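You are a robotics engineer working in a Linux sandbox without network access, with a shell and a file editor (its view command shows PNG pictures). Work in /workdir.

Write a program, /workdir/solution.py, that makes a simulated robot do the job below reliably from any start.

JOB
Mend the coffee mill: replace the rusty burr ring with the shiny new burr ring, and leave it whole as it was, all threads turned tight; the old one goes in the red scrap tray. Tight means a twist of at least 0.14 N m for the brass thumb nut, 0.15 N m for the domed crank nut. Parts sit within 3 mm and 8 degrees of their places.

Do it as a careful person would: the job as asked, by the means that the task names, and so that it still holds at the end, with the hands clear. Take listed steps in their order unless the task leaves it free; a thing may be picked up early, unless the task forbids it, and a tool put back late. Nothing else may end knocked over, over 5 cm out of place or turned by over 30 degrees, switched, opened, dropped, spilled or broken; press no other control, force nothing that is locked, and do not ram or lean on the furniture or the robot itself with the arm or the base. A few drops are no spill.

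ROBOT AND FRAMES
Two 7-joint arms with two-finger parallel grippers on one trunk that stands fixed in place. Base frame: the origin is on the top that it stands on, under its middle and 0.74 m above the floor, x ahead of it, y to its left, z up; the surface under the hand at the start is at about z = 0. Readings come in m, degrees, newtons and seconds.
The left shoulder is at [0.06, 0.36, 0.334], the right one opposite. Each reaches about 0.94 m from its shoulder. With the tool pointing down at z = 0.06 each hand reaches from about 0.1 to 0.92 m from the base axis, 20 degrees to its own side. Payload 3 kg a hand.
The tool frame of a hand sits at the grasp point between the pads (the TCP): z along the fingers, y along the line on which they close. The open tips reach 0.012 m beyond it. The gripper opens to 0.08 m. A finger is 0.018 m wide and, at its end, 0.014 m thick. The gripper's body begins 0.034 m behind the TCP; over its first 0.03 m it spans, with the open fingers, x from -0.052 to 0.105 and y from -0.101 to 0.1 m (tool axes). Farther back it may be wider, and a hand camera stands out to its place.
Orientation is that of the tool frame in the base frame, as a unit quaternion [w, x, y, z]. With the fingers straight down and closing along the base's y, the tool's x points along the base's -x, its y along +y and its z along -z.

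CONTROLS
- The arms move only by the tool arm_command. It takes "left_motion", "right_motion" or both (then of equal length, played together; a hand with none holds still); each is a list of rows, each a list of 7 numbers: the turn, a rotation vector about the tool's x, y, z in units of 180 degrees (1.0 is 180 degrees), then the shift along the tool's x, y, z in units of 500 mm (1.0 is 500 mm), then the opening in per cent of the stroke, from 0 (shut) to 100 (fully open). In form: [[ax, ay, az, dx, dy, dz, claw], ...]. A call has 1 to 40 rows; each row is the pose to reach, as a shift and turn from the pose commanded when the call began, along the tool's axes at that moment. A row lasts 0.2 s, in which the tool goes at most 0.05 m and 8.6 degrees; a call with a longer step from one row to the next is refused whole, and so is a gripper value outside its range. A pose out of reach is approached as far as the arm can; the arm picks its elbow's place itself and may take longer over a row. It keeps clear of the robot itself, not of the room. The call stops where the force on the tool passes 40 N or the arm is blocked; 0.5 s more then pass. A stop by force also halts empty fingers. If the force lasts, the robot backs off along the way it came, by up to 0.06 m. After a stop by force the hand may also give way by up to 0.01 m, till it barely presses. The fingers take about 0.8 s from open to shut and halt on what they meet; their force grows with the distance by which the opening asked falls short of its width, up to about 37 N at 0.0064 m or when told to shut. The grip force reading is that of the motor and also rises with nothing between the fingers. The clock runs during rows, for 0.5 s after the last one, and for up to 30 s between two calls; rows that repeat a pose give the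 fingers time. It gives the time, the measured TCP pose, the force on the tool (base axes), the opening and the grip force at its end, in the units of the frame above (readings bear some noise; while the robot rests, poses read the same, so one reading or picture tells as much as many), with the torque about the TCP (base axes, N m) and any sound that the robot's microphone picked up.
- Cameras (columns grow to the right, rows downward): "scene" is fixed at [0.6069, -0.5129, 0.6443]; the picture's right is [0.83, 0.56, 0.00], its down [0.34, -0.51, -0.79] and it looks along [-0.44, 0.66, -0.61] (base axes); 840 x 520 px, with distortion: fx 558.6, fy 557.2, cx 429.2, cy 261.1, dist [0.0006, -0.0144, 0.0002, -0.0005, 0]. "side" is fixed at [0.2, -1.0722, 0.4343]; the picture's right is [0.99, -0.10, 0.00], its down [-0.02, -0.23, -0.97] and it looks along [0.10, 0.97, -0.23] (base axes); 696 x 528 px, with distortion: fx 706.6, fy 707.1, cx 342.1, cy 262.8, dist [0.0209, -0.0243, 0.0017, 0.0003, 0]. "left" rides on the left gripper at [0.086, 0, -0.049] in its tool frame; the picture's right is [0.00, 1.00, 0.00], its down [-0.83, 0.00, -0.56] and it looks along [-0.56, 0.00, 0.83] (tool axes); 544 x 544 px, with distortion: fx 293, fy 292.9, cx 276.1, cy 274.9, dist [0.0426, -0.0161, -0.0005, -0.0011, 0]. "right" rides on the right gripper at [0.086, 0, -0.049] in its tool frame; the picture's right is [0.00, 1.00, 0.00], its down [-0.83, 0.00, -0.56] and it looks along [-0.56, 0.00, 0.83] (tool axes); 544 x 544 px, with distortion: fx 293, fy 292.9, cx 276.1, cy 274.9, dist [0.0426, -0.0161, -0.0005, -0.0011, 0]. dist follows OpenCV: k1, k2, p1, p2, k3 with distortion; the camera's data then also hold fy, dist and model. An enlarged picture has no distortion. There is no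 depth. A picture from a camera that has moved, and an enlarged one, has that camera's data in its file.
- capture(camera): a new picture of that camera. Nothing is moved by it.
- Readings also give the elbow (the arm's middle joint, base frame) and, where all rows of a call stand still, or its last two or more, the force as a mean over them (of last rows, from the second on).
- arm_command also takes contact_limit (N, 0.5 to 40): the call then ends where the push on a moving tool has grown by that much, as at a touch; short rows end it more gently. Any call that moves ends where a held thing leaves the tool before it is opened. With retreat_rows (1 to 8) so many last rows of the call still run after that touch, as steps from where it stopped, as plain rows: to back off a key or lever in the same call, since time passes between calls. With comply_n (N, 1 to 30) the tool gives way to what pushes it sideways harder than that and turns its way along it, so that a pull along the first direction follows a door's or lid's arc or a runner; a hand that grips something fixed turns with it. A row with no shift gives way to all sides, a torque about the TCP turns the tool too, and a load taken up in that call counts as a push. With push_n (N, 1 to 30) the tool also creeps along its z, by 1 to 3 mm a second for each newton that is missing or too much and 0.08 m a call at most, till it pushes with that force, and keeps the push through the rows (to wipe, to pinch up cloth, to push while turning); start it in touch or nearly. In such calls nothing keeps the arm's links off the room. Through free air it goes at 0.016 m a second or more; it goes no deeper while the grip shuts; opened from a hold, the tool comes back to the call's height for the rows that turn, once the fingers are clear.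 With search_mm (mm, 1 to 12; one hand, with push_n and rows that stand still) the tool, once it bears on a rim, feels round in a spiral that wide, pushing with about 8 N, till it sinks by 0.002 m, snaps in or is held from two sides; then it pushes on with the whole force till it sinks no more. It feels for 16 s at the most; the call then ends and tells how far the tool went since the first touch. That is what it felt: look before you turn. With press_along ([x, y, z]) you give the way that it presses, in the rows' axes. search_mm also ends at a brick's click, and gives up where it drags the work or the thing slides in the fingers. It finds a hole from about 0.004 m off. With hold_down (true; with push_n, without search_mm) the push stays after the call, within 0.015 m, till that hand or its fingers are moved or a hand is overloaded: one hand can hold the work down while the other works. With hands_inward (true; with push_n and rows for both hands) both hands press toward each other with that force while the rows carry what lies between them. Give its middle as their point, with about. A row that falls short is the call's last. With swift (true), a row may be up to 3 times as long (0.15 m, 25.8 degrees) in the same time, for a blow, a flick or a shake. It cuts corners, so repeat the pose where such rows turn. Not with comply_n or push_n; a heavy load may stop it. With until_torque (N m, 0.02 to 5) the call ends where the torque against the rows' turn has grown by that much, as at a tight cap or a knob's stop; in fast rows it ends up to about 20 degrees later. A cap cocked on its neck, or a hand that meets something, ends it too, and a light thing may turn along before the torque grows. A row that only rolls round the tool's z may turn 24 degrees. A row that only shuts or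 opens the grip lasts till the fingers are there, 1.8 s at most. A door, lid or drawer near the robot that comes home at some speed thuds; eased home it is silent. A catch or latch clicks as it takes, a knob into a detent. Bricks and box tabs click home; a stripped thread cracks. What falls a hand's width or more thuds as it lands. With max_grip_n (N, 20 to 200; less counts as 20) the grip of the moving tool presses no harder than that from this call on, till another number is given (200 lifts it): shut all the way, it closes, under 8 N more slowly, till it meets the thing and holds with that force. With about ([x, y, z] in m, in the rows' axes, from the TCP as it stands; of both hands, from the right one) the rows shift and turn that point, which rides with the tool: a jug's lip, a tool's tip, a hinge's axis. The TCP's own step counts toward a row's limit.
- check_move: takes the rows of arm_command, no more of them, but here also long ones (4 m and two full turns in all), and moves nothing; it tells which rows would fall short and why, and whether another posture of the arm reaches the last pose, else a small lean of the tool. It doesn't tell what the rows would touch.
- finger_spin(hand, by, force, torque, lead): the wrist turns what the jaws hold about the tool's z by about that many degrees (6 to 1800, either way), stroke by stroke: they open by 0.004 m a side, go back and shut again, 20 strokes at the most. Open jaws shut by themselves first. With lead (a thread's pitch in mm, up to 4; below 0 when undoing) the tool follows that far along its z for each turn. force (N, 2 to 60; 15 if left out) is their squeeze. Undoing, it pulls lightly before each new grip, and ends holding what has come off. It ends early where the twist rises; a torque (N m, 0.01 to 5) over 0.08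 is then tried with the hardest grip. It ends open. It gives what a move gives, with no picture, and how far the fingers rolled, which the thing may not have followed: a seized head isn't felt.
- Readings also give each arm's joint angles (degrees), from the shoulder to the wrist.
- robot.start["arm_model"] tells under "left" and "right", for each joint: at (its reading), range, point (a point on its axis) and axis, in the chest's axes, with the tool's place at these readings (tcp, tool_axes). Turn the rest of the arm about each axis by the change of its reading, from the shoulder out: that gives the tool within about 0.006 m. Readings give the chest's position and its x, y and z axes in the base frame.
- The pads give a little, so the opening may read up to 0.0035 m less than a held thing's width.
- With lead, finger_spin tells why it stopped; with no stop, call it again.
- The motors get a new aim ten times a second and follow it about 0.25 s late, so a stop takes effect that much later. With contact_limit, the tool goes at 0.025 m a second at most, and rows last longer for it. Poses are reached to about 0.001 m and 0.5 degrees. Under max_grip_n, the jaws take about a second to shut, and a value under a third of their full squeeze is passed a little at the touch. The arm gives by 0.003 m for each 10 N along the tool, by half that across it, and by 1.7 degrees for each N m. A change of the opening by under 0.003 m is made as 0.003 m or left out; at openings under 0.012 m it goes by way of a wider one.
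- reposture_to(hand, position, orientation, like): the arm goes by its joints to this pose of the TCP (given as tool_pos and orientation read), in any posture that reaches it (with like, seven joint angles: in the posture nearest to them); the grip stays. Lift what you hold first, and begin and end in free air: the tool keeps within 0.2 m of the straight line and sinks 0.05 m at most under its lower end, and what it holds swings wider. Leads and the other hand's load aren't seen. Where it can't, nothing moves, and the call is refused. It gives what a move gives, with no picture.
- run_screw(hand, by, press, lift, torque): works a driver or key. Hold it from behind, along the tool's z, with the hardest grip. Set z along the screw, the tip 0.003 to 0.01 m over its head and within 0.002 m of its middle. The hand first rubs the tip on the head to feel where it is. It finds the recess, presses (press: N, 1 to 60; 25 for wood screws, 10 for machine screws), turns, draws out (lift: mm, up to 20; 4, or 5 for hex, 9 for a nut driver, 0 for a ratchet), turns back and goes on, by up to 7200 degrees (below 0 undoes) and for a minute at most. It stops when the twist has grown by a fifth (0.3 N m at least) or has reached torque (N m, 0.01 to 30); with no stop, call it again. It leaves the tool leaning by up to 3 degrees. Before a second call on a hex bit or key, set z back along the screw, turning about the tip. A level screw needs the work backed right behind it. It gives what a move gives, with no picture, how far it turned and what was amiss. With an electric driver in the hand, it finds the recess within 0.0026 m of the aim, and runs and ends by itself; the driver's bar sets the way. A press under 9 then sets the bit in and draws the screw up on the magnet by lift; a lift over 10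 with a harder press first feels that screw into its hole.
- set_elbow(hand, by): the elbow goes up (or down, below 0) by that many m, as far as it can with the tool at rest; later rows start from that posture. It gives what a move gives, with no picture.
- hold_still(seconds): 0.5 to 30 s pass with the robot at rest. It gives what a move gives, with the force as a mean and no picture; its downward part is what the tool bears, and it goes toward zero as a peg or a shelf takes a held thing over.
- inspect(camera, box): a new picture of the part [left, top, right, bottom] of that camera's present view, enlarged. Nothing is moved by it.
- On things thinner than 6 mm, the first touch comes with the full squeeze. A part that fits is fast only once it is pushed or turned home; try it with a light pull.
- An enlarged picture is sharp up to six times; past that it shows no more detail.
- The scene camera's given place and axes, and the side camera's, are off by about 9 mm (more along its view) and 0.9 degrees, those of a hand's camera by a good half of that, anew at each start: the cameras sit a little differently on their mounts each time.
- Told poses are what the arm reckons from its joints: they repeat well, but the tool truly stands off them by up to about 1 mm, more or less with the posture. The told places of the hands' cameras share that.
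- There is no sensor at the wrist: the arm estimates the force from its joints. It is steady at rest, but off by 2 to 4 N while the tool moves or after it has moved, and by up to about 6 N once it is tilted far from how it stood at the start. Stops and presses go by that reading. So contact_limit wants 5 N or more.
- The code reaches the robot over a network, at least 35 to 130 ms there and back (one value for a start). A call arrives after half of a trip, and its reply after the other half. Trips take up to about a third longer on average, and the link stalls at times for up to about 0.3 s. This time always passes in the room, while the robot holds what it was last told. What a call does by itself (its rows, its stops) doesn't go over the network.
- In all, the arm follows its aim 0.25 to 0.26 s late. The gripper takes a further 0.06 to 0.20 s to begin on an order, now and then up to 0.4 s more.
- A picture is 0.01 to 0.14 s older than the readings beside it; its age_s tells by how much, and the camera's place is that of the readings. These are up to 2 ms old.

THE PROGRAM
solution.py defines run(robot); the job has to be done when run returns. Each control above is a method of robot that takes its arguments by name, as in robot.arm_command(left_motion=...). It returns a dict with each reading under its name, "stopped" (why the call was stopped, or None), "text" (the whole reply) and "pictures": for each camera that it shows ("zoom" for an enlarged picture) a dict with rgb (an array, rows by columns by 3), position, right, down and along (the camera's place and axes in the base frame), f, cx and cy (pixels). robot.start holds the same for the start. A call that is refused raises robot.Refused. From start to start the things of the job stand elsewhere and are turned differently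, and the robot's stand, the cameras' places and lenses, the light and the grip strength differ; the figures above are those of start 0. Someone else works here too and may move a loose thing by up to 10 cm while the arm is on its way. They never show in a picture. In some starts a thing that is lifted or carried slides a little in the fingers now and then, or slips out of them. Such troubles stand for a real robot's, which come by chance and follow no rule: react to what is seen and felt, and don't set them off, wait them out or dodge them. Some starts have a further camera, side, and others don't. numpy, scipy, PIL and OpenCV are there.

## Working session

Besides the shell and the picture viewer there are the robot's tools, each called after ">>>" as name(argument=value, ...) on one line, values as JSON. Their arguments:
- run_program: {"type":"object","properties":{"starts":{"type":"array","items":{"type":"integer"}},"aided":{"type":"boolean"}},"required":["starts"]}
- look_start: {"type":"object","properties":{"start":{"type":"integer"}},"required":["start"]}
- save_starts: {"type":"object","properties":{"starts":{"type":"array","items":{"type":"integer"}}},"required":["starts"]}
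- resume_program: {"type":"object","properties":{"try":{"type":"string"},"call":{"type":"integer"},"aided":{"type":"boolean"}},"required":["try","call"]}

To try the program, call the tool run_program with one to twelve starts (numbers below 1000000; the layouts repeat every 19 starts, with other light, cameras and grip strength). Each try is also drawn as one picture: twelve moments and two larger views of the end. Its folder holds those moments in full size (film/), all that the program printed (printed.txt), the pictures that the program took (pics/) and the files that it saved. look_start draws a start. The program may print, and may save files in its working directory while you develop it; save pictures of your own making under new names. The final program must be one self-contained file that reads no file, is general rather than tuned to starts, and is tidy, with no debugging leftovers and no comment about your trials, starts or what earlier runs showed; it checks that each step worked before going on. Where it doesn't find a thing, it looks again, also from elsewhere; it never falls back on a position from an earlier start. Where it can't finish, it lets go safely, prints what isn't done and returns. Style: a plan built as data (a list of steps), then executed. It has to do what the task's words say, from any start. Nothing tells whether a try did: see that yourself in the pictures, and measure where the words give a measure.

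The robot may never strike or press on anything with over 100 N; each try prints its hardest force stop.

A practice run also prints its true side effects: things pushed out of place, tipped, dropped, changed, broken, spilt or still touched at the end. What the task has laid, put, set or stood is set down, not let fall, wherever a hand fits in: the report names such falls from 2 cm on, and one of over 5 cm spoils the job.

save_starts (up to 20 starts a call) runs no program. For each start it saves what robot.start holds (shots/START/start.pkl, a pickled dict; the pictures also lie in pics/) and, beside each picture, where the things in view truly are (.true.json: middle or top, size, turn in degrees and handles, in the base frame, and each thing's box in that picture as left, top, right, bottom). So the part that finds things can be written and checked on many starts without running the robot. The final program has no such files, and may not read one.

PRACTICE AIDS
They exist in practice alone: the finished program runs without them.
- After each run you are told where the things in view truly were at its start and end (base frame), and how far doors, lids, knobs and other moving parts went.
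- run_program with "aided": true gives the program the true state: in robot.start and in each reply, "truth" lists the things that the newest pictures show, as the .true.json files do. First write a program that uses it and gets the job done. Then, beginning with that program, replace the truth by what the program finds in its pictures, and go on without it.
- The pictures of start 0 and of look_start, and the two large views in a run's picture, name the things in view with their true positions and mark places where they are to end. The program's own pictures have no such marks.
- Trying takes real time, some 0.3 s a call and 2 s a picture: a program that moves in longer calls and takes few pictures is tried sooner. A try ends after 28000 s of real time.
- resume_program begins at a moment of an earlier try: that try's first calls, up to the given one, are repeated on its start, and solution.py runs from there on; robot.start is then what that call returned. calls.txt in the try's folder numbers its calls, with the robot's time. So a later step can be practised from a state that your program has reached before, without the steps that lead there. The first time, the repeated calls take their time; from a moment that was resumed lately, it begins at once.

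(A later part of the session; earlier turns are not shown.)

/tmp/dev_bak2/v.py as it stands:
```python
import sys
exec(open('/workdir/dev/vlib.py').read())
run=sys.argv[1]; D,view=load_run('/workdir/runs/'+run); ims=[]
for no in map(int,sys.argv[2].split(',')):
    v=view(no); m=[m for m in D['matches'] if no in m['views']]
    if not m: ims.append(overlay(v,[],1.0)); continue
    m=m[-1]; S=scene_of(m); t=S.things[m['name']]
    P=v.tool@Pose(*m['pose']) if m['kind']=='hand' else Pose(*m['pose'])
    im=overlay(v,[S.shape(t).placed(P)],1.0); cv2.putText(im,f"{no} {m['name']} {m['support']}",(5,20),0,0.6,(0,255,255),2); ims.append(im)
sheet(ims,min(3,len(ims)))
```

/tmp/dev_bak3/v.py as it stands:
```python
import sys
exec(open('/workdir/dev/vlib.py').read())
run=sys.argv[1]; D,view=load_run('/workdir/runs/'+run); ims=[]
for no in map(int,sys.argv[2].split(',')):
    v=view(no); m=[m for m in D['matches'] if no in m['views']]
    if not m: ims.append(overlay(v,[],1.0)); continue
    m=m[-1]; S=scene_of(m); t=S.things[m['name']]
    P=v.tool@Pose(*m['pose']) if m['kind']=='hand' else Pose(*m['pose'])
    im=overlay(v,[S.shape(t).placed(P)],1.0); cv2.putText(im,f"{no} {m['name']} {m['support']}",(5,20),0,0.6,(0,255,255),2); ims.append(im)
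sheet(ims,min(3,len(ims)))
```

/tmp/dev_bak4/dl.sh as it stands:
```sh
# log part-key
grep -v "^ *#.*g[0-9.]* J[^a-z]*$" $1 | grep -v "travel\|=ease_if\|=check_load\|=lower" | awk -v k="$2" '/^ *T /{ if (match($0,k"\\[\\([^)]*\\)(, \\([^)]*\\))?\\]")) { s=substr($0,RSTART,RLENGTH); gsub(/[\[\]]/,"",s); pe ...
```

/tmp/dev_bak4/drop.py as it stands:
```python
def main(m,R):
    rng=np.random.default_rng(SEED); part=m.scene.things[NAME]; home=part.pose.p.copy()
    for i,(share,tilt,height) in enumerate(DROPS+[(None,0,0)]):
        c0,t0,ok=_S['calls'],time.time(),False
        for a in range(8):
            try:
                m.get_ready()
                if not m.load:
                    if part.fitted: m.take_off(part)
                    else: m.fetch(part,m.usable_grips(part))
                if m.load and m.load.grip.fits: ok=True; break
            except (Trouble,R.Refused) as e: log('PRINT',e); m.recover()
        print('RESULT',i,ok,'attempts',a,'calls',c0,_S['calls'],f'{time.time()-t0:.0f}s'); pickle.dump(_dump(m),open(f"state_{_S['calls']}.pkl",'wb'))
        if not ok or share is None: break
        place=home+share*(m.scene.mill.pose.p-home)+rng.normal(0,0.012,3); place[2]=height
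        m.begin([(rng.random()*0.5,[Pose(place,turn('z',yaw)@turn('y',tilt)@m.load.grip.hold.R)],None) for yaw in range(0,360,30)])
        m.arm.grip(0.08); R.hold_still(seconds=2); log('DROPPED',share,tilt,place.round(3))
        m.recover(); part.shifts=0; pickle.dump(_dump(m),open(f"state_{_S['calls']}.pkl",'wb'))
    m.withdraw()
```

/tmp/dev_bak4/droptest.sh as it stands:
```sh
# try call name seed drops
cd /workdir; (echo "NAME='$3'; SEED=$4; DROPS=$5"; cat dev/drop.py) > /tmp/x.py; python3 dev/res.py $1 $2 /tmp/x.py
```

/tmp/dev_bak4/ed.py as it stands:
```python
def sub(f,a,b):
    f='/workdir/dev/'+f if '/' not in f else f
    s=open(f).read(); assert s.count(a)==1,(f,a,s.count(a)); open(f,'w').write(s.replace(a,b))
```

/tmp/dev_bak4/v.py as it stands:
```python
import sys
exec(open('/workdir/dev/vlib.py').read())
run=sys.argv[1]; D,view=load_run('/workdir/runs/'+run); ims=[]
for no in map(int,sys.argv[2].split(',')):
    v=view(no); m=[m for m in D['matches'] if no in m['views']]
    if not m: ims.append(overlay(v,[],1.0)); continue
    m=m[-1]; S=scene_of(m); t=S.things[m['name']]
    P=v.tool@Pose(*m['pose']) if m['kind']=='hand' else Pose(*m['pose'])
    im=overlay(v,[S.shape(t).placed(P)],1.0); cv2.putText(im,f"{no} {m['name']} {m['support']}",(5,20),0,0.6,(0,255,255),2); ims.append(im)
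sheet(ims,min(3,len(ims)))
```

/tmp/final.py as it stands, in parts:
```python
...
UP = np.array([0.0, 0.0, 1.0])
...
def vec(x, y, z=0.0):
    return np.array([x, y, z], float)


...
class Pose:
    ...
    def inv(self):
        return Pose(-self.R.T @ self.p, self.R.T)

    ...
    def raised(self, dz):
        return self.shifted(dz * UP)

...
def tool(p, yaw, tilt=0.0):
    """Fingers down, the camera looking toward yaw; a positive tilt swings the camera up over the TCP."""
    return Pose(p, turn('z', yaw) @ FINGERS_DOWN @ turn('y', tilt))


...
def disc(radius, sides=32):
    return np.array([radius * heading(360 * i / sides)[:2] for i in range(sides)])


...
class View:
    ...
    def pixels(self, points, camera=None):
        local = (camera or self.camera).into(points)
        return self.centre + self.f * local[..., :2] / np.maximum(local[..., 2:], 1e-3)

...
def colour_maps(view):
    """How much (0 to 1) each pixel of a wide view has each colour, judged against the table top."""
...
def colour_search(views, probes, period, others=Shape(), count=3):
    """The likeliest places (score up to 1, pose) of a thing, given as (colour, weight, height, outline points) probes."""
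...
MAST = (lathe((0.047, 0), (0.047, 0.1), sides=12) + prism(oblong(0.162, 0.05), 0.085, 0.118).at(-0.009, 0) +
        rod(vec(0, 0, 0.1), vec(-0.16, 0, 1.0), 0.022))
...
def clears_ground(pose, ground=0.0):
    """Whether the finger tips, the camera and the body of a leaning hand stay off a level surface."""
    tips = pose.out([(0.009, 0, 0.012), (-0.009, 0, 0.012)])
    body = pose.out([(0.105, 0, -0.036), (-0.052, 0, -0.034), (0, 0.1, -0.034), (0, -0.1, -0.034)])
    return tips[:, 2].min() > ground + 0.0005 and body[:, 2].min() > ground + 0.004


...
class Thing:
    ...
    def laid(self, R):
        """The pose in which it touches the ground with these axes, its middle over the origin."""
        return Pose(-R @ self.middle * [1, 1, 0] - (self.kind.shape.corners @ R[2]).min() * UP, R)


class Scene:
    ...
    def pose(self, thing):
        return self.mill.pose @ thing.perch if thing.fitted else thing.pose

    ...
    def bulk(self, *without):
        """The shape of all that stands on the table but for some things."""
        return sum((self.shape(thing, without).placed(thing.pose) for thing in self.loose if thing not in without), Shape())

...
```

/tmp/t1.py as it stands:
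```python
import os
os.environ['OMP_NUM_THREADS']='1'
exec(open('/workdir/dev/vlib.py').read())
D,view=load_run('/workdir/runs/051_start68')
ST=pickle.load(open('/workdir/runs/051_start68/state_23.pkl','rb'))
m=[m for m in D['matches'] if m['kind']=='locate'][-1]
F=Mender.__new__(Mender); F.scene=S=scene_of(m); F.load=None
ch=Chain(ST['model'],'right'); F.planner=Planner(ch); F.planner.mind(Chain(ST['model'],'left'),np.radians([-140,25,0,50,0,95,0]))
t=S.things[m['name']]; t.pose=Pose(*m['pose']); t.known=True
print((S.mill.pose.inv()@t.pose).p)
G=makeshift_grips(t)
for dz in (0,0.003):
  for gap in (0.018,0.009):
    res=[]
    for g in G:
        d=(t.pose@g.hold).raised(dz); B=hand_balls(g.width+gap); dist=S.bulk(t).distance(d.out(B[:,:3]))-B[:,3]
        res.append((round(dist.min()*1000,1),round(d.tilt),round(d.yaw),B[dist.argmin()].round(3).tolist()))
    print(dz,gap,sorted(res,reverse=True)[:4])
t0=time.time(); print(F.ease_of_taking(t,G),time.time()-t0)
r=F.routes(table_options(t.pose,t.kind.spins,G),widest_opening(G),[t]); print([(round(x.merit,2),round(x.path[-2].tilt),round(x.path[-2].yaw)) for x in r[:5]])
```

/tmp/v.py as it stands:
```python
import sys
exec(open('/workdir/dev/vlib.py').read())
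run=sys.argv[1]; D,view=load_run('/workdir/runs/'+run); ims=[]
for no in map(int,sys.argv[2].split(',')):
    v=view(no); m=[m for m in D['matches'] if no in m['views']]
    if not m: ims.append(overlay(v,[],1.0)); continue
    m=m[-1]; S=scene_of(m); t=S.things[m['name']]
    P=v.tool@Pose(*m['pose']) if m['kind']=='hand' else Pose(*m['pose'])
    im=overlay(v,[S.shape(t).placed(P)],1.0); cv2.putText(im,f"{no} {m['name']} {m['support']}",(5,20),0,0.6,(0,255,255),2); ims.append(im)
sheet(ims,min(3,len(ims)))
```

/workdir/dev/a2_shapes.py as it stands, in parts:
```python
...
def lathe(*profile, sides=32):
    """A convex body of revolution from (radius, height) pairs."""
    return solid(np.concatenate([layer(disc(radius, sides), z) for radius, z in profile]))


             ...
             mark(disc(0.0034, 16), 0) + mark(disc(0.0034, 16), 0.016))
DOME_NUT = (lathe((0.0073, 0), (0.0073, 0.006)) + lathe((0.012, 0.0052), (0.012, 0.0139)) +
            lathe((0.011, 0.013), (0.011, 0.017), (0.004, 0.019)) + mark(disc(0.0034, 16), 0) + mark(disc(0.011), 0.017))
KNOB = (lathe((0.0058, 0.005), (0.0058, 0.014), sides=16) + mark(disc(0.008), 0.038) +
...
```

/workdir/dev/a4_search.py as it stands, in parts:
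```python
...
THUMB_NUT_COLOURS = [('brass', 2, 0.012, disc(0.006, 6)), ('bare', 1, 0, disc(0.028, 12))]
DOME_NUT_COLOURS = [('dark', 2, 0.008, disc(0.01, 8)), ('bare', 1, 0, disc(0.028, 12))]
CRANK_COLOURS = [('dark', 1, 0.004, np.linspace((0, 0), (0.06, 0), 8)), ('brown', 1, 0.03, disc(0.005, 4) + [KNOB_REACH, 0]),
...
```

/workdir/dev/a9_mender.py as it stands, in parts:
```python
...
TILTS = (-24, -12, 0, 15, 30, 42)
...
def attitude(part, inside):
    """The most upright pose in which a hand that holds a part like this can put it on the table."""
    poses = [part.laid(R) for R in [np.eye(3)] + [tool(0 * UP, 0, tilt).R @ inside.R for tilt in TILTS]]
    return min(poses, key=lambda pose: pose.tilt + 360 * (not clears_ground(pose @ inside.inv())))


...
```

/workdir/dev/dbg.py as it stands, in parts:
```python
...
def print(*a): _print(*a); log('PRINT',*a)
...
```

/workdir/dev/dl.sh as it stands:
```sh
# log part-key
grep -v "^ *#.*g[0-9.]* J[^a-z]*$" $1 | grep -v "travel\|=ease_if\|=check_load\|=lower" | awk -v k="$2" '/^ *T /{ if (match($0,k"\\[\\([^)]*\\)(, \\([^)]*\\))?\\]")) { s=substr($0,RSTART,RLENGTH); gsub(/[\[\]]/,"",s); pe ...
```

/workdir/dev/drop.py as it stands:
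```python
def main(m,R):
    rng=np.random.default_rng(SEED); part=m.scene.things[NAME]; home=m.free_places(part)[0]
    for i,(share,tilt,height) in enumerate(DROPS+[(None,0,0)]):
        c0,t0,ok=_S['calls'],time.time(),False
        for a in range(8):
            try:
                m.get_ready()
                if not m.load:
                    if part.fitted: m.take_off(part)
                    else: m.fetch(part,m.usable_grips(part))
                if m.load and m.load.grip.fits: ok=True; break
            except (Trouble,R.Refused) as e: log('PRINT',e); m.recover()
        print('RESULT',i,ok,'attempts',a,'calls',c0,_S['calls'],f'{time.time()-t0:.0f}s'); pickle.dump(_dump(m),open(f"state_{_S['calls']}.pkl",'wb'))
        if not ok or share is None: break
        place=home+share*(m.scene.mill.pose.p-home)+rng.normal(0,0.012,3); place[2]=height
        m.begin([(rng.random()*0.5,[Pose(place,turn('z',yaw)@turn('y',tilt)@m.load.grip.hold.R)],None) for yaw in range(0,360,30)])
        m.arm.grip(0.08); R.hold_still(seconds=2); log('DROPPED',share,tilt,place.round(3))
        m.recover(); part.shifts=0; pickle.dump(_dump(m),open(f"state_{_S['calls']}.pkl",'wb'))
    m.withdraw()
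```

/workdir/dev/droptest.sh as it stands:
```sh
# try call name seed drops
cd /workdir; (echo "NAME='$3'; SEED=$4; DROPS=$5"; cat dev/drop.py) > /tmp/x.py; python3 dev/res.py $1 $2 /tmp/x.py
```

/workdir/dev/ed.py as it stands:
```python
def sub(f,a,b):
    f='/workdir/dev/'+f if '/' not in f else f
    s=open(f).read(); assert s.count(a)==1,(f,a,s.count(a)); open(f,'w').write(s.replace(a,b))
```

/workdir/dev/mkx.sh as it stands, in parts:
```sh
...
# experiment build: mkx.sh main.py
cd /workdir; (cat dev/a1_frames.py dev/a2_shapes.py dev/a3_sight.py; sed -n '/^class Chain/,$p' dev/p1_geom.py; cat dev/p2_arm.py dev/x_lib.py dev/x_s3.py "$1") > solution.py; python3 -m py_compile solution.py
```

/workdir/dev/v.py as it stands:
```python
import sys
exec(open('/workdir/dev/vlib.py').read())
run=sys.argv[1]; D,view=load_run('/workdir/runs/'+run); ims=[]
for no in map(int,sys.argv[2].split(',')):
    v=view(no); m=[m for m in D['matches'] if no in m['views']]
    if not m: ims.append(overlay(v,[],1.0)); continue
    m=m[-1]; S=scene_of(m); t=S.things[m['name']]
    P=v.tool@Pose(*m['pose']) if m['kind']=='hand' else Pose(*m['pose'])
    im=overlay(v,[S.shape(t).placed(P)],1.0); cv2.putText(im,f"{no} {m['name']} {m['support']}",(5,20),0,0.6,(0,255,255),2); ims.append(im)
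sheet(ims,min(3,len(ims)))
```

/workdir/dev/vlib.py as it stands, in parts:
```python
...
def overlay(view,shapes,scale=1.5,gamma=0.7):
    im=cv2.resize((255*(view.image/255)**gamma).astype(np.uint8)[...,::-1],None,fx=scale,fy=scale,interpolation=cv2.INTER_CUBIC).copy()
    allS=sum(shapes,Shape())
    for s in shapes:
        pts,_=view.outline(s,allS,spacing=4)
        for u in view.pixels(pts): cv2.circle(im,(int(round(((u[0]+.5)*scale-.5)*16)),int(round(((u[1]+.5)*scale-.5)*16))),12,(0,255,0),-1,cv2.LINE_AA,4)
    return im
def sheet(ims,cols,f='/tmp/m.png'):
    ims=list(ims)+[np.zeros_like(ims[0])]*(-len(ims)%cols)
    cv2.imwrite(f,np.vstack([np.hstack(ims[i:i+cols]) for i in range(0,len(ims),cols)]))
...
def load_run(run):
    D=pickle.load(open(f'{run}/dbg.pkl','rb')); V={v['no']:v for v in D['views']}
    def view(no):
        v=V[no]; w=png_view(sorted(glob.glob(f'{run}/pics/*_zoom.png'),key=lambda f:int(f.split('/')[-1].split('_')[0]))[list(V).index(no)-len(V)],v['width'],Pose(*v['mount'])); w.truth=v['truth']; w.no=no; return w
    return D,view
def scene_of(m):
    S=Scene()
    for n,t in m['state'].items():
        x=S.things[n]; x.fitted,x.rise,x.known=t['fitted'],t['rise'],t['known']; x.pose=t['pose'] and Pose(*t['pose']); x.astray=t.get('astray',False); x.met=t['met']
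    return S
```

```bash
cd /workdir; bash dev/dl.sh runs/053_start68/log.txt dome | cut -c1-150 | grep -v "^  find\|^  hunt\|^  park" | awk '/=locate/{ if ($NF ~ /s$/ && $(NF-1) ~ /\(0\.[01]/) {n++; next} } { if (n) print "   ... " n " weak locates"; n=0; print }' | head -130
```

```text
  =ease_of_taking domed nut 1 grips 1.94 0
  pick_up domed nut 
      T dome(0.328, -0.021, 0.01, 117.0, 0)
  =best_match domed nut (0.3277,-0.0206,0.0000|90.2,0.0) ([6, 8], 0.76) was (0.3276,-0.0205,0.0000|90.2,0.0)
      T dome(0.327, -0.021, 0.04, 117.0, 0)
PRINT RESULT 0 True attempts 0 calls 0 14 11s
DROPPED 0.1 20 [0.322 0.085 0.26 ]
  recover  
      T dome(0.356, -0.119, 0.01, -163.0, 180)
   ... 1 weak locates
  =guesses domed nut ['(0.2560,-0.4240,0.0000|0.0,0.0)', '(0.4800,-0.4200,0.0000|0.0,0.0)', '(0.3240,-0.4240,0.0000|0.0,0.0)']
   ... 9 weak locates
PRINT the domed nut was not found
  recover  
   ... 1 weak locates
  =guesses domed nut ['(0.2720,-0.4240,0.0000|0.0,0.0)', '(0.4800,-0.4200,0.0000|0.0,0.0)', '(0.4320,-0.4200,0.0000|0.0,0.0)']
   ... 12 weak locates
  =locate domed nut at [ 0.322 -0.156  0.   ] (0.3556,-0.1194,0.0200|178.9,177.5) mid [ 0.3552 -0.1195  0.0105] ([246, 248], (0.53)) 11s
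  shift domed nut 
  =ease_of_taking domed nut 144 grips 1.33 0
  pick_up domed nut 
  =best_match domed nut (0.3569,-0.1194,0.0200|164.7,177.5) ([254], 0.59) was (0.3556,-0.1194,0.0200|178.9,177.5)
PRINT the domed nut has moved
  recover  
  =locate domed nut at [ 0.356 -0.119  0.   ] (0.3553,-0.1196,0.0201|178.3,179.1) mid [ 0.3552 -0.1197  0.0106] ([263, 265], (0.51)) 10s
  shift domed nut 
  =ease_of_taking domed nut 144 grips 1.33 0
  pick_up domed nut 
  =best_match domed nut (0.3562,-0.1183,0.0201|175.1,179.1) ([271], 0.51) was (0.3553,-0.1196,0.0201|178.3,179.1)
  =best_match domed nut (0.3563,-0.1182,0.0201|-174.0,179.1) ([271], 0.54) was (0.3553,-0.1196,0.0201|178.3,179.1)
      T dome(0.327, -0.009, 0.01, -27.0, 180)
  =locate domed nut at [ 0.328 -0.02   0.   ] (0.3268,-0.0094,0.0193|-176.3,177.1) mid [ 0.3271 -0.0091  0.0098] ([295, 297], (0.53)) 12s
  shift domed nut 
  =ease_of_taking domed nut 144 grips 1.41 0
  pick_up domed nut 
  =best_match domed nut (0.3245,-0.0104,0.0193|-170.7,177.1) ([303], 0.58) was (0.3268,-0.0094,0.0193|-176.3,177.1)
      T dome(0.327, -0.033, 0.01, -137.0, 180)
  =locate domed nut at [ 0.328 -0.02   0.   ] (0.3270,-0.0334,0.0189|-179.4,178.3) mid [ 0.3272 -0.0332  0.0094] ([327, 329], (0.54)) 14s
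  shift domed nut 
  =ease_of_taking domed nut 144 grips 1.41 0
  pick_up domed nut 
  =best_match domed nut (0.3246,-0.0350,0.0189|-170.7,178.3) ([335], 0.59) was (0.3270,-0.0334,0.0189|-179.4,178.3)
      T dome(0.327, -0.032, 0.01, 93.0, 180)
  =locate domed nut at [ 0.328 -0.02   0.   ] (0.3271,-0.0320,0.0197|171.1,178.1) mid [ 0.3273 -0.0319  0.0102] ([359, 361], (0.53)) 13s
  shift domed nut 
  =ease_of_taking domed nut 144 grips 1.41 0
  pick_up domed nut 
  =best_match domed nut (0.3252,-0.0326,0.0197|179.5,178.1) ([367], 0.62) was (0.3271,-0.0320,0.0197|171.1,178.1)
      T dome(0.327, -0.032, 0.01, -21.0, 180)
  =locate domed nut at [ 0.328 -0.02   0.   ] (0.3271,-0.0318,0.0194|172.9,177.4) mid [ 0.3275 -0.0316  0.0099] ([391, 393], (0.51)) 14s
  shift domed nut 
  =ease_of_taking domed nut 144 grips 1.40 0
  pick_up domed nut 
  =best_match domed nut (0.3247,-0.0312,0.0194|168.7,177.4) ([399], 0.6) was (0.3271,-0.0318,0.0194|172.9,177.4)
      T dome(0.328, -0.027, 0.01, -115.0, 180)
  =locate domed nut at [ 0.328 -0.02   0.   ] (0.3278,-0.0270,0.0190|-178.1,177.1) mid [ 0.3283 -0.0269  0.0095] ([423, 425], (0.52)) 12s
PRINT the domed nut can not be taken
  recover  
  shift domed nut 
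  =ease_of_taking domed nut 144 grips 1.40 0
  pick_up domed nut 
      T dome(0.271, -0.033, 0.01, -115.0, 180)
  =best_match domed nut (0.3188,-0.0309,0.0190|-179.5,177.1) ([433], 0.03) was (0.3278,-0.0270,0.0190|-178.1,177.1)
  =best_match domed nut (0.3044,-0.0319,0.0190|179.8,177.1) ([433], 0.12) was (0.3278,-0.0270,0.0190|-178.1,177.1)
   ... 1 weak locates
PRINT the domed nut is not where it was
  recover  
      T dome(0.258, -0.035, 0.01, -115.0, 180)
  =locate domed nut at [ 0.328 -0.027  0.   ] (0.2581,-0.0346,0.0194|177.0,177.5) mid [ 0.2584 -0.0348  0.01  ] ([442, 444], (0.6)) 12s
  shift domed nut 
  =ease_of_taking domed nut 144 grips 1.36 0
  pick_up domed nut 
  =best_match domed nut (0.2579,-0.0335,0.0194|175.7,177.5) ([450], 0.57) was (0.2581,-0.0346,0.0194|177.0,177.5)
      T dome(0.323, -0.026, 0.012, 1.0, 90)
  =locate domed nut at [ 0.328 -0.02   0.   ] (0.3237,-0.0360,0.0104|69.7,87.6) mid [ 0.3233 -0.0265  0.0108] ([474, 476], (0.47)) 12s
  shift domed nut 
  =ease_of_taking domed nut 24 grips 1.12 0
  pick_up domed nut 
  =best_match domed nut (0.3233,-0.0359,0.0104|69.1,87.6) ([482], 0.54) was (0.3237,-0.0360,0.0104|69.7,87.6)
      T dome(0.328, -0.028, 0.01, -14.0, 0)
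  =locate domed nut at [ 0.329 -0.02   0.   ] (0.3283,-0.0290,0.0000|0.2,0.0) mid [ 0.3283 -0.029   0.0095] ([506, 508], (0.61)) 13s
  =ease_of_taking domed nut 1 grips 1.97 0
  pick_up domed nut 
  =best_match domed nut (0.3282,-0.0276,0.0000|0.2,0.0) ([514, 516], 0.66) was (0.3283,-0.0290,0.0000|0.2,0.0)
      T dome(0.328, -0.029, 0.039, -14.0, 0)
PRINT RESULT 1 True attempts 4 calls 23 522 970s
DROPPED 0.3 60 [0.319 0.123 0.2  ]
  recover  
      T dome(0.333, 0.122, 0.01, 164.0, 0)
  =locate domed nut at [0.322 0.123 0.   ] (0.3321,0.1215,0.0000|0.0,0.0) mid [0.3321 0.1215 0.0095] ([538, 540], (0.63)) 12s
  =ease_of_taking domed nut 1 grips 1.96 0
  pick_up domed nut 
  =best_match domed nut (0.3323,0.1223,0.0000|0.0,0.0) ([546, 548], 0.72) was (0.3321,0.1215,0.0000|0.0,0.0)
      T dome(0.333, 0.121, 0.039, 164.0, 0)
PRINT RESULT 2 True attempts 0 calls 532 554 37s
DROPPED 0.0 70 [0.31  0.046 0.1  ]
  recover  
      T dome(0.259, 0.083, 0.01, -32.0, 0)
  =best_match scrap tray (0.1662,0.0220,0.0000|59.8,0.0) ([570], 0.87) was (0.1670,0.0241,0.0000|59.8,0.0)
  =best_match rusty burr ring (0.1659,0.0191,0.0040|-120.2,0.0) ([575], 0.69) was (0.1666,0.0214,0.0040|-120.3,0.0)
  =locate domed nut at [0.313 0.044 0.   ] (0.2586,0.0833,0.0000|0.0,0.0) mid [0.2586 0.0833 0.0095] ([581, 583], (0.64)) 14s
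  =ease_of_taking domed nut 1 grips 1.87 0
  pick_up domed nut 
  =best_match domed nut (0.2591,0.0839,0.0000|0.0,0.0) ([589, 591], 0.71) was (0.2586,0.0833,0.0000|0.0,0.0)
      T dome(0.26, 0.083, 0.039, -32.0, 0)
PRINT RESULT 3 True attempts 0 calls 575 597 39s
DROPPED 1.0 10 [0.251 0.354 0.26 ]
  recover  
      T dome(0.235, 0.374, 0.1, 122.0, 0)
  =locate domed nut at [0.27  0.344 0.11 ] (0.2343,0.3735,0.0913|1.2,1.0) mid [0.2345 0.3736 0.1008] ([612, 614], (0.59)) 14s
  shift domed nut 
  =ease_of_taking domed nut 144 grips -9.00 0
  =ease_of_taking domed nut 144 grips -9.00 1
  pick_up domed nut 
PRINT the hand finds no way there
  recover  
  =ease_of_taking domed nut 144 grips -9.00 0
  shift domed nut 
  =ease_of_taking domed nut 144 grips -9.00 0
  =ease_of_taking domed nut 144 grips -9.00 1
  pick_up domed nut 
PRINT the hand finds no way there
  recover  
  =ease_of_taking domed nut 144 grips -9.00 0
  shift domed nut 
  =ease_of_taking domed nut 144 grips -9.00 0
  =ease_of_taking domed nut 144 grips -9.00 1
  pick_up domed nut 
PRINT the hand finds no way there
  recover  
```

```bash
cd /workdir; sed -i 's/051_start68/053_start68/g' /tmp/t1.py; python3 /tmp/t1.py; grep -n "=guesses" -B12 runs/053_start68/log.txt | grep -o "#[0-9]* t[0-9.]* [RL][a-z]*" | head -12 | tr '\n' ' '; python3 - <<'E'
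import pickle
D=pickle.load(open('/workdir/runs/053_start68/dbg.pkl','rb')); print([v['no'] for v in D['views']][:14])
E
python3 dev/v.py 053_start68 612,614,246,254,474,482
```

```text
[ 0.00021224 -0.0464204   0.09133946]
0 0.018 [(np.float64(4.2), 138, -59, [0.0, -0.028, 0.002, 0.01]), (np.float64(3.9), 150, -59, [0.0, -0.028, 0.002, 0.01]), (np.float64(3.8), 156, 121, [0.0, 0.028, 0.002, 0.01]), (np.float64(3.6), 165, -59, [0.0, -0.028, 0.002, 0.01])]
0 0.009 [(np.float64(4.6), 156, 121, [0.0, 0.024, 0.002, 0.01]), (np.float64(4.5), 165, -59, [0.0, 0.0, -0.055, 0.023]), (np.float64(4.4), 150, -59, [0.0, -0.024, 0.002, 0.01]), (np.float64(4.1), 165, -29, [0.0, -0.024, 0.002, 0.01])]
0.003 0.018 [(np.float64(4.2), 138, -59, [0.0, -0.028, 0.002, 0.01]), (np.float64(3.9), 150, -59, [0.0, -0.028, 0.002, 0.01]), (np.float64(3.8), 156, 121, [0.0, 0.028, 0.002, 0.01]), (np.float64(3.6), 165, -59, [0.0, -0.028, 0.002, 0.01])]
0.003 0.009 [(np.float64(4.6), 156, 121, [0.0, 0.024, 0.002, 0.01]), (np.float64(4.4), 150, -59, [0.0, -0.024, 0.002, 0.01]), (np.float64(4.3), 165, -59, [0.0, 0.0, -0.055, 0.023]), (np.float64(4.1), 165, -29, [0.0, -0.024, 0.002, 0.01])]
-9.0 0.4841732978820801
[]
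#32 t1047.8 Rrep #33 t1048.5 Rarm #35 t1049.3 Rarm #37 t1051.3 Rrep #38 t1052.1 Rarm #40 t1052.9 Rarm #42 t1055.3 Rrep #43 t1056.1 Rarm #45 t1056.9 Rarm #129 t1256.7 Rrep #130 t1257.5 Rarm #132 t1258.3 Rarm [6, 8, 13, 29, 31, 36, 41, 46, 52, 54, 60, 62, 68, 70]
```

View /tmp/m.png

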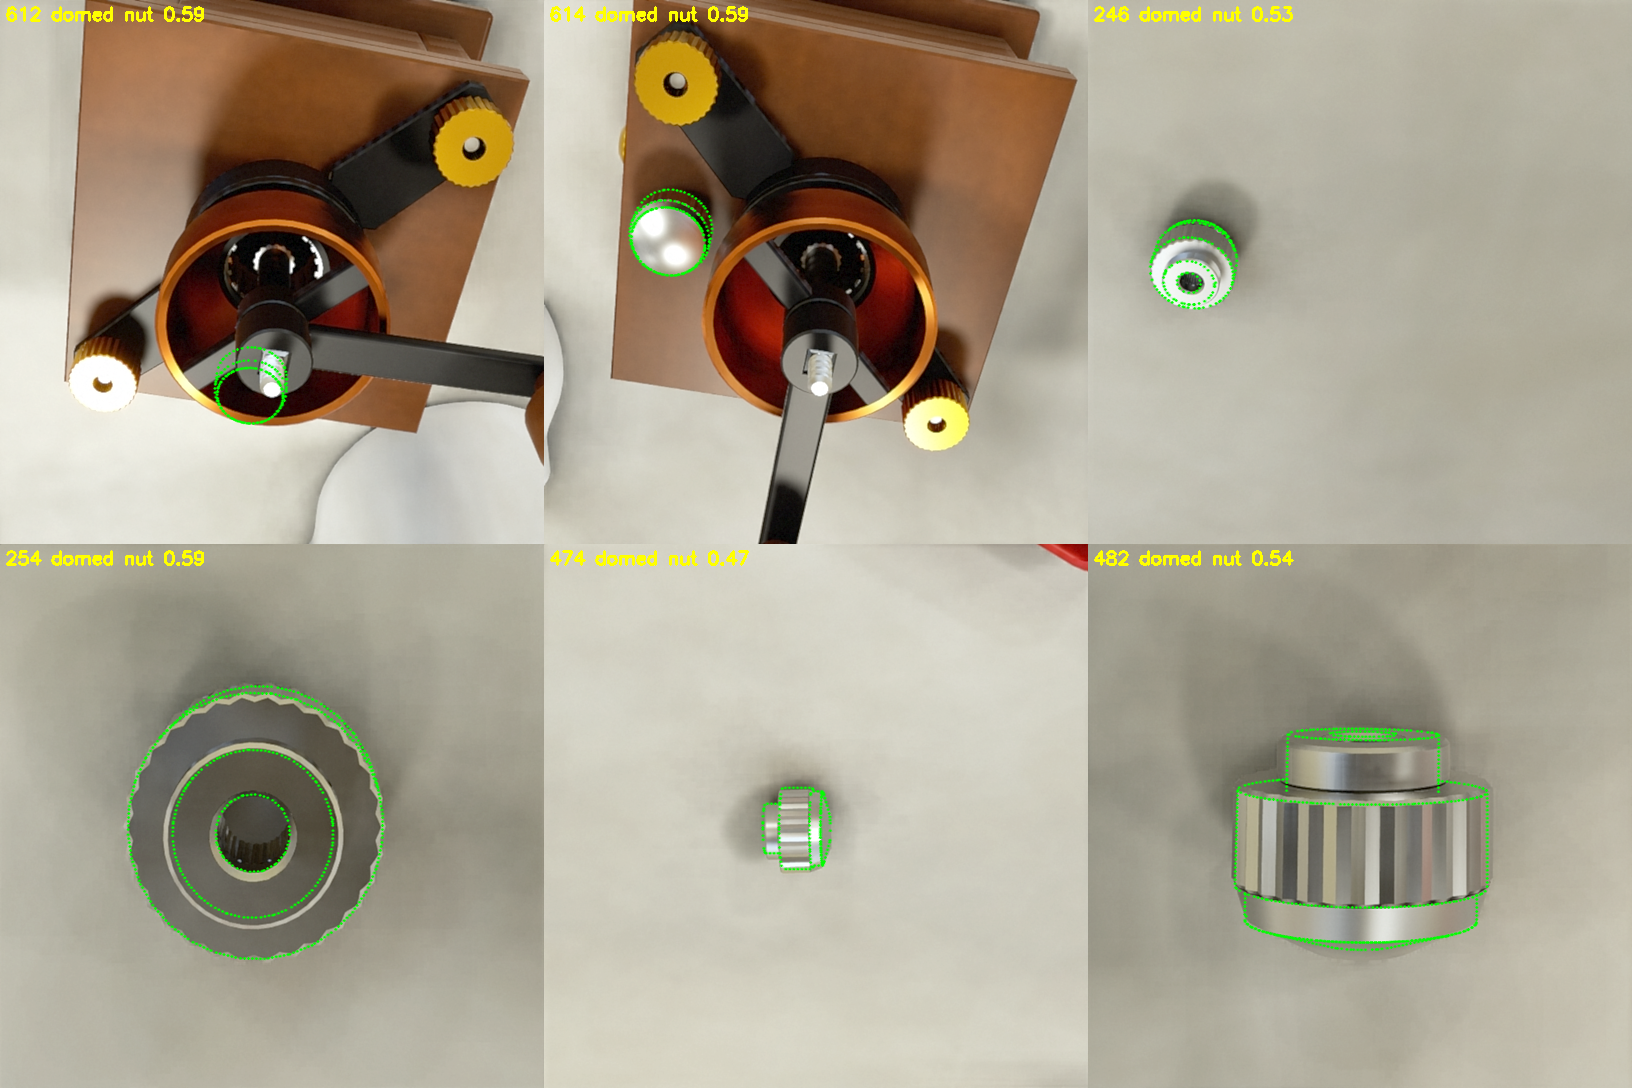

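```bash
cd /workdir; python3 - <<'E'
exec(open('/workdir/dev/ed.py').read())
sub('a2_shapes.py',"lathe((0.0073, 0), (0.0073, 0.006))","lathe((0.0078, 0), (0.0078, 0.006))")
sub('a2_shapes.py',"(0.011, 0.017), (0.004, 0.019))","(0.011, 0.017), (0.005, 0.0194), (0.001, 0.02))")
sub('a9_mender.py','''    poses = [part.laid(R) for R in [np.eye(3)] + [tool(0 * UP, 0, tilt).R @ inside.R for tilt in TILTS]]
    return min(poses, key=lambda pose: pose.tilt + 360 * (not clears_ground(pose @ inside.inv())))''',
'''    poses = [part.laid(R).raised(gap) for R in [np.eye(3)] + [tool(0 * UP, 0, tilt).R @ inside.R for tilt in TILTS]
             for gap in (0, 0.002, 0.004)]
    return min(poses, key=lambda pose: round(pose.tilt) + 360 * (not clears_ground(pose @ inside.inv())))''')
E
cat > /tmp/t5.py <<'E'
import os
os.environ['OMP_NUM_THREADS']='1'
exec(open('/workdir/dev/vlib.py').read())
D,view=load_run('/workdir/runs/053_start68')
ST=pickle.load(open('/workdir/runs/053_start68/state_23.pkl','rb'))
V=[view(n) for n in (36,41,46)]
m=[m for m in D['matches'] if m['kind']=='locate'][0]; S=scene_of(m); t=S.things['domed nut']
print([(round(s,2),p.p.round(3)) for s,p in colour_search(V,t.kind.colours,0,S.bulk(t)+MAST,12)])
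ims=[]
for v in V:
    u=v.pixels(vec(0.356,-0.119,0.01)); im=overlay(v,[],1.0); cv2.circle(im,tuple(u.astype(int)),20,(0,255,0)); ims.append(im)
for v in V: ims.append(np.dstack([colour_maps(v)['dark']*255]*3).astype(np.uint8))
sheet(ims,3)
E
python3 /tmp/t5.py
```

```text
[(0.74, array([ 0.256, -0.424,  0.   ])), (0.74, array([ 0.48, -0.42,  0.  ])), (0.74, array([ 0.324, -0.424,  0.   ])), (0.74, array([ 0.424, -0.42 ,  0.   ])), (0.73, array([ 0.372, -0.42 ,  0.   ])), (0.73, array([0.056, 0.032, 0.   ])), (0.73, array([ 0.604, -0.42 ,  0.   ])), (0.72, array([ 0.564, -0.42 ,  0.   ])), (0.72, array([ 0.22 , -0.424,  0.   ])), (0.72, array([ 0.356, -0.12 ,  0.   ])), (0.72, array([ 0.528, -0.42 ,  0.   ])), (0.71, array([0.028, 0.056, 0.   ]))]
```

View /tmp/m.png

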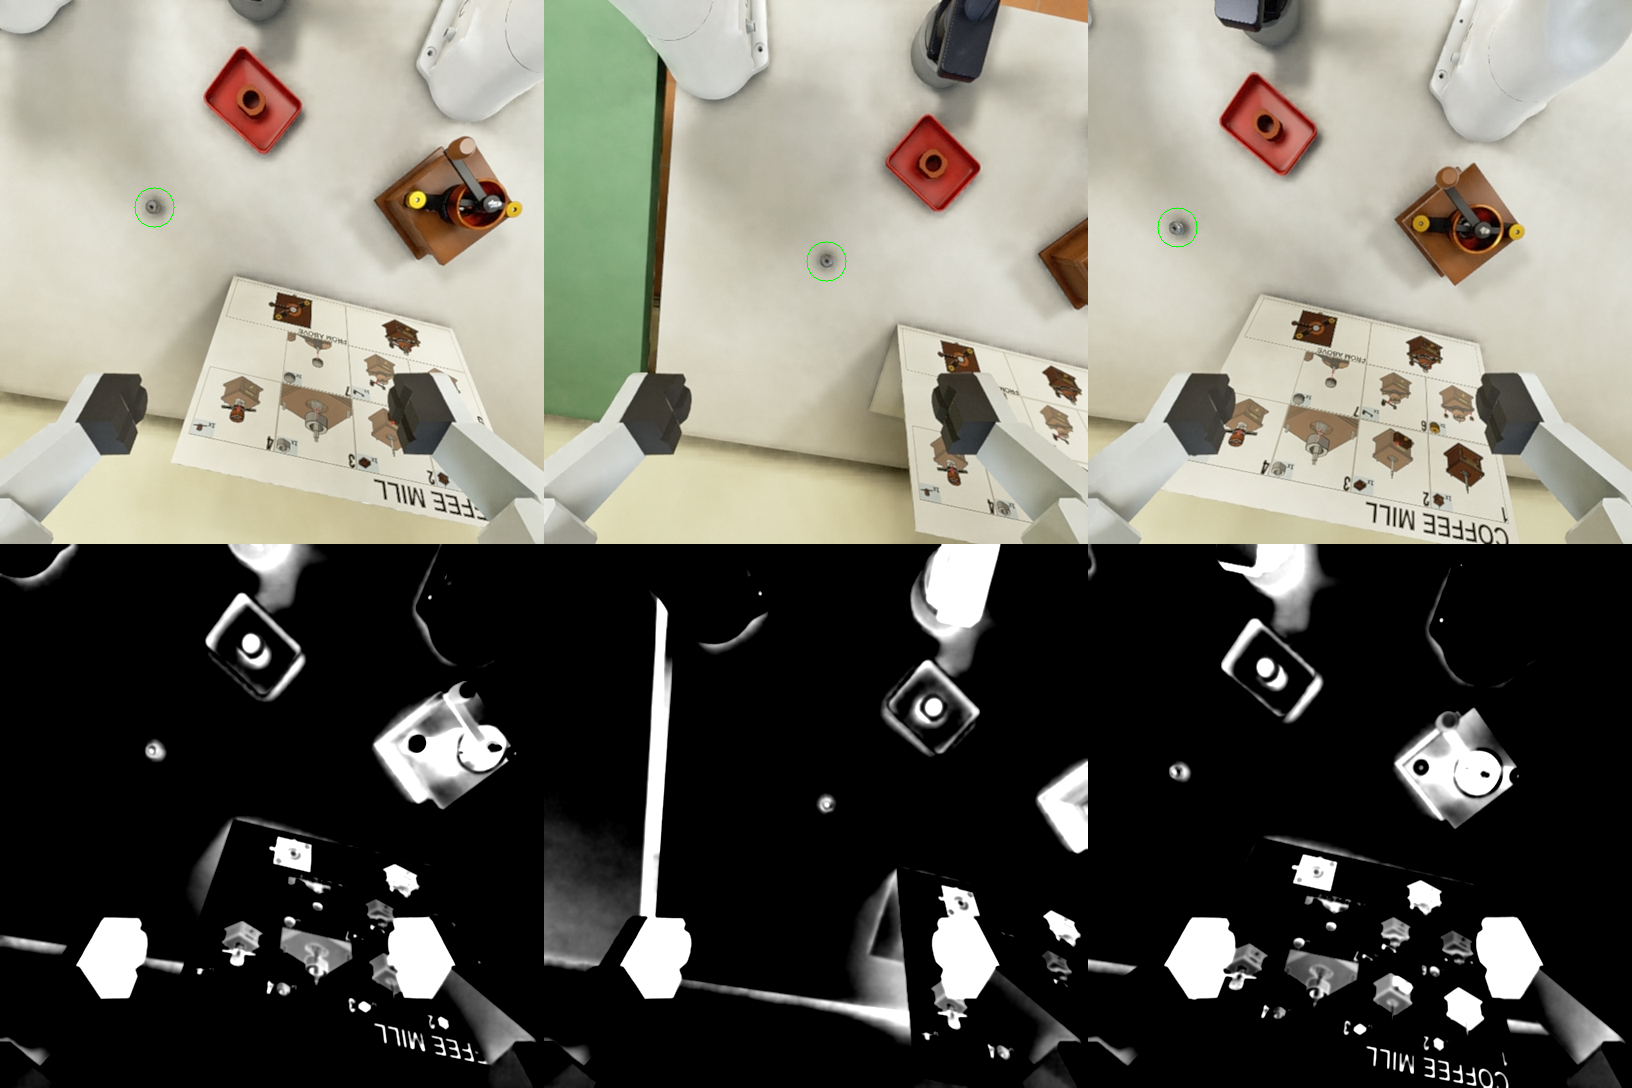

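```bash
cd /workdir; python3 - <<'E'
exec(open('/workdir/dev/ed.py').read())
sub('a4_search.py',"[('dark', 2, 0.008, disc(0.01, 8)), ('bare', 1, 0, disc(0.028, 12))]","[('dark', 1, 0.008, disc(0.007, 8)), ('bare', 3, 0, disc(0.024, 12))]")
E
python3 /tmp/t5.py;  bash dev/droptest.sh 047_start68 468 'domed nut' 7 '[(0.1,20,0.26),(0.1,40,0.2),(0.0,30,0.12),(0.2,50,0.26)]'
```

```text
[(0.89, array([ 0.356, -0.12 ,  0.   ])), (0.83, array([0.08 , 0.044, 0.   ])), (0.79, array([ 0.096, -0.288,  0.   ])), (0.75, array([0.032, 0.056, 0.   ])), (0.74, array([0.056, 0.016, 0.   ])), (0.73, array([ 0.136, -0.336,  0.   ])), (0.72, array([0.088, 0.28 , 0.   ])), (0.69, array([ 0.544, -0.004,  0.   ])), (0.66, array([-0.004,  0.06 ,  0.   ])), (0.66, array([ 0.58 , -0.008,  0.   ])), (0.65, array([-0.06,  0.22,  0.  ])), (0.64, array([0.456, 0.036, 0.   ]))]
2058 solution.py
```

>>> resume_program(try="047_start68", call=468, aided=true)

```text
start 68: the program ran to its end; ended at 1936 s after 548 calls; force stops 1, the hardest at 40 N; side effects: none; picture: runs/054_start68/film.png
truly, at the start (base frame, m): coffee mill box middle [0.271, 0.345, 0.087], turned -133.0 degrees; grounds drawer middle [0.26, 0.356, 0.031], turned -133.0 degrees; shiny new burr ring middle [0.381, 0.139, 0.011], turned 0.0 degrees; copper hopper middle [0.271, 0.345, 0.118], turned -88.0 degrees; mill crank middle [0.244, 0.316, 0.166], turned -133.0 degrees; brass thumb nut middle [0.274, 0.277, 0.103], turned -133.0 degrees; brass thumb nut middle [0.269, 0.413, 0.103], turned -133.0 degrees; domed crank nut middle [0.271, 0.345, 0.171], turned -133.0 degrees; rusty burr ring middle [0.271, 0.345, 0.093], turned -133.0 degrees; scrap top [0.168, 0.023, 0.004], turned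 -121.0 degrees; leaflet middle [0.562, 0.236, 0.133], turned -94.0 degrees
truly, at the end (base frame, m): coffee mill box middle [0.271, 0.344, 0.087], turned -130.0 degrees; copper hopper middle [0.271, 0.344, 0.118], turned -85.0 degrees; mill crank middle [0.244, 0.312, 0.164], turned -130.0 degrees; brass thumb nut middle [0.276, 0.276, 0.103], turned 157.0 degrees; brass thumb nut middle [0.265, 0.412, 0.103], turned 154.0 degrees; domed crank nut middle [0.328, -0.02, 0.01], turned 45.0 degrees; rusty burr ring middle [0.167, 0.02, 0.015], turned -121.0 degrees; scrap top [0.168, 0.023, 0.004], turned -121.0 degrees; red scrap tray middle [0.168, 0.023, 0.011], turned -121.0 degrees; leaflet middle [0.563, 0.236, 0.133], turned -94.0 degrees
RESULT 0 True attempts 0 calls 0 14 14s
RESULT 1 True attempts 0 calls 23 162 268s
RESULT 2 True attempts 0 calls 172 281 187s
RESULT 3 True attempts 1 calls 301 404 186s
RESULT 4 True attempts 0 calls 413 531 214s
```

```bash
cd /workdir; bash dev/dl.sh runs/054_start68/log.txt dome | cut -c1-140 | grep "T dome\|PRINT\|DROPP\|force\|=locate" | sed -E 's/ at \[.*mid/ mid/' | head -70; grep -B14 -A3 "40 N\|passed" runs/054_start68/log.txt | cut -c1-220 | head -40
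```

```text
      T dome(0.328, -0.021, 0.01, 117.0, 0)
      T dome(0.327, -0.021, 0.039, 117.0, 0)
PRINT RESULT 0 True attempts 0 calls 0 14 14s
DROPPED 0.1 20 [0.322 0.085 0.26 ]
      T dome(0.435, 0.05, 0.01, 117.0, 180)
  =locate domed nut mid [0.2509 0.0351 0.0121] ([29, 31], (0.0)) 12s
  =locate domed nut mid [ 0.1072 -0.0026  0.017 ] ([52, 54], (0.19)) 12s
  =locate domed nut mid [0.0961 0.0082 0.0131] ([66, 68], (0.09)) 11s
  =locate domed nut mid [ 0.107  -0.0072  0.013 ] ([74, 76], (0.13)) 9s
  =locate domed nut mid [0.4347 0.0503 0.0101] ([82, 84], (0.54)) 11s
      T dome(0.322, -0.027, 0.012, -5.0, 90)
  =locate domed nut mid [ 0.322  -0.0268  0.0106] ([114, 116], (0.54)) 12s
      T dome(0.328, -0.03, 0.01, -68.0, 0)
  =locate domed nut mid [ 0.328  -0.0314  0.01  ] ([146, 148], (0.64)) 13s
      T dome(0.328, -0.03, 0.039, -68.0, 0)
PRINT RESULT 1 True attempts 0 calls 23 162 268s
DROPPED 0.1 40 [0.331 0.065 0.2  ]
      T dome(0.146, 0.159, 0.01, 50.0, 180)
  =locate domed nut mid [0.4052 0.0749 0.01  ] ([178, 180], (0.0)) 13s
  =locate domed nut mid [0.1456 0.1595 0.0102] ([201, 203], (0.53)) 12s
      T dome(0.327, -0.015, 0.012, -27.0, 90)
  =locate domed nut mid [ 0.3272 -0.0144  0.0113] ([233, 235], (0.43)) 12s
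      T dome(0.331, -0.015, 0.01, 45.0, 0)
  =locate domed nut mid [ 0.3314 -0.0162  0.01  ] ([265, 267], (0.62)) 13s
      T dome(0.331, -0.016, 0.04, 45.0, 0)
PRINT RESULT 2 True attempts 0 calls 172 281 187s
DROPPED 0.0 30 [0.31  0.046 0.12 ]
      T dome(0.318, -0.012, 0.01, -139.0, 180)
  =locate domed nut mid [ 0.3185 -0.012   0.0097] ([307, 309], (0.57)) 13s
      T dome(0.263, -0.018, 0.01, -139.0, 180)
  =locate domed nut mid [ 0.3035 -0.0115  0.01  ] ([315], (0.01)) 3s
PRINT the domed nut is not where it was
      T dome(0.249, -0.02, 0.01, -139.0, 180)
  =locate domed nut mid [ 0.2491 -0.0199  0.0094] ([324, 326], (0.65)) 14s
      T dome(0.325, -0.013, 0.012, 153.0, 90)
  =locate domed nut mid [ 0.3253 -0.0128  0.0116] ([356, 358], (0.39)) 13s
      T dome(0.331, -0.015, 0.01, -145.0, 0)
  =locate domed nut mid [ 0.3305 -0.0164  0.01  ] ([388, 390], (0.62)) 13s
      T dome(0.33, -0.016, 0.039, -145.0, 0)
PRINT RESULT 3 True attempts 1 calls 301 404 186s
DROPPED 0.2 50 [0.298 0.121 0.26 ]
      T dome(0.392, 0.172, 0.01, -65.0, 180)
  =locate domed nut mid [0.2287 0.0494 0.0146] ([419, 421], (0.27)) 14s
  =locate domed nut mid [ 0.1024 -0.0065  0.011 ] ([442, 444], (0.09)) 13s
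  =locate domed nut mid [0.3915 0.1725 0.0099] ([451, 453], (0.55)) 14s
      T dome(0.327, -0.015, 0.012, -27.0, 90)
  =locate domed nut mid [ 0.3272 -0.014   0.0114] ([483, 485], (0.43)) 17s
      T dome(0.331, -0.014, 0.01, -42.0, 0)
  =locate domed nut mid [ 0.3311 -0.0148  0.01  ] ([515, 517], (0.65)) 15s
      T dome(0.331, -0.014, 0.04, -42.0, 0)
PRINT RESULT 4 True attempts 0 calls 413 531 214s
    #540 t1931.0 Rarm11 p[0.3282, -0.0192, 0.0128] F[-1.5, 0.4, 2.2] Tz-0.08 w0.0228 g36.6 stopped in row 11 (right hand): the force on the 
      T dome(0.328, -0.02, 0.01, 45.0, 0)
  park  
  travel  merit 1.99 to (0.3280,-0.0199,0.2600|-90.0,180.0) end (0.3280,-0.0199,0.0157|-90.0,180.0) q[ 53. -14.  -1. 146.  -0.  48. -38.]
    #532 t1918.0 Rarm1 p[0.3315, -0.0137, 0.073] F[-1.1, 0.7, -1.7] Tz-0.06 w0.0228 g37.0 J[64, 14, -10, 148, 8, 18, 43]  
        T dome[([0.332, -0.014, 0.07], -42.0, 0)]
    #533 t1919.6 Rarm5 p[0.3307, -0.0134, 0.2599] F[-1.6, 0.3, 0.8] Tz-0.28 w0.0228 g36.9 J[63, -13, -11, 145, -4, 48, 52]  
        T dome[([0.331, -0.014, 0.256], -42.0, 0)]
    #534 t1922.5 Rrep0 p[0.3288, -0.0195, 0.2594] F[-1.8, -0.3, 0.5] Tz-0.1 w0.0228 g36.5 J[55, -14, -4, 146, -2, 48, -37]  
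        T dome[([0.328, -0.02, 0.256], 45.0, 0)]
    #535 t1923.3 Rarm1 p[0.3289, -0.0195, 0.2594] F[-1.8, -0.8, 0.2] Tz-0.05 w0.0228 g37.1 J[56, -14, -4, 146, -1, 48, -37]  
  =check_load  domed nut  inside [ 0.1  0.  -0.6][-0.  0. -0.] seen [-0.6  0.  -0.3][ 0.1 -0.1 -0.1] ([537], 0.79)
    #538 t1925.8 Rarm5 p[0.3278, -0.0195, 0.0726] F[-0.5, 1.3, 1.6] Tz0.08 w0.0228 g37.5 J[54, 13, -2, 150, 1, 17, -39]  
        T dome[([0.327, -0.02, 0.069], 45.0, 0)]
    #539 t1928.2 Rarm9 p[0.3285, -0.0192, 0.0305] F[-1.7, 1.6, 1.7] Tz-0.12 w0.0228 g36.9 J[53, 21, -1, 148, 2, 11, -39]  
        T dome[([0.328, -0.02, 0.027], 45.0, 0)]
    #540 t1931.0 Rarm11 p[0.3282, -0.0192, 0.0128] F[-1.5, 0.4, 2.2] Tz-0.08 w0.0228 g36.6 J[53, 25, -1, 147, 2, 9, -39] stopped in row 11 (right hand): the force on the tool passed its limit at 40 N (the readings are fr
        T dome[([0.328, -0.02, 0.01], 45.0, 0)]
  =lower  err [ 0.2  0.7 -0.9] F[-1.5  0.4  2.2] domed nut
    #541 t1931.9 Rarm1 p[0.3281, -0.0191, 0.0128] F[-1.5, 0.4, 2.5] Tz-0.08 w0.0367 g0.1 J[53, 25, -1, 147, 2, 9, -39]  
```

```bash
cd /workdir; bash dev/droptest.sh 047_start68 428 'crank' 8 '[(0.3,20,0.26),(0.5,-20,0.2),(1.0,0,0.26),(0.9,10,0.24),(0.4,45,0.26)]'
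```

```text
2058 solution.py
```

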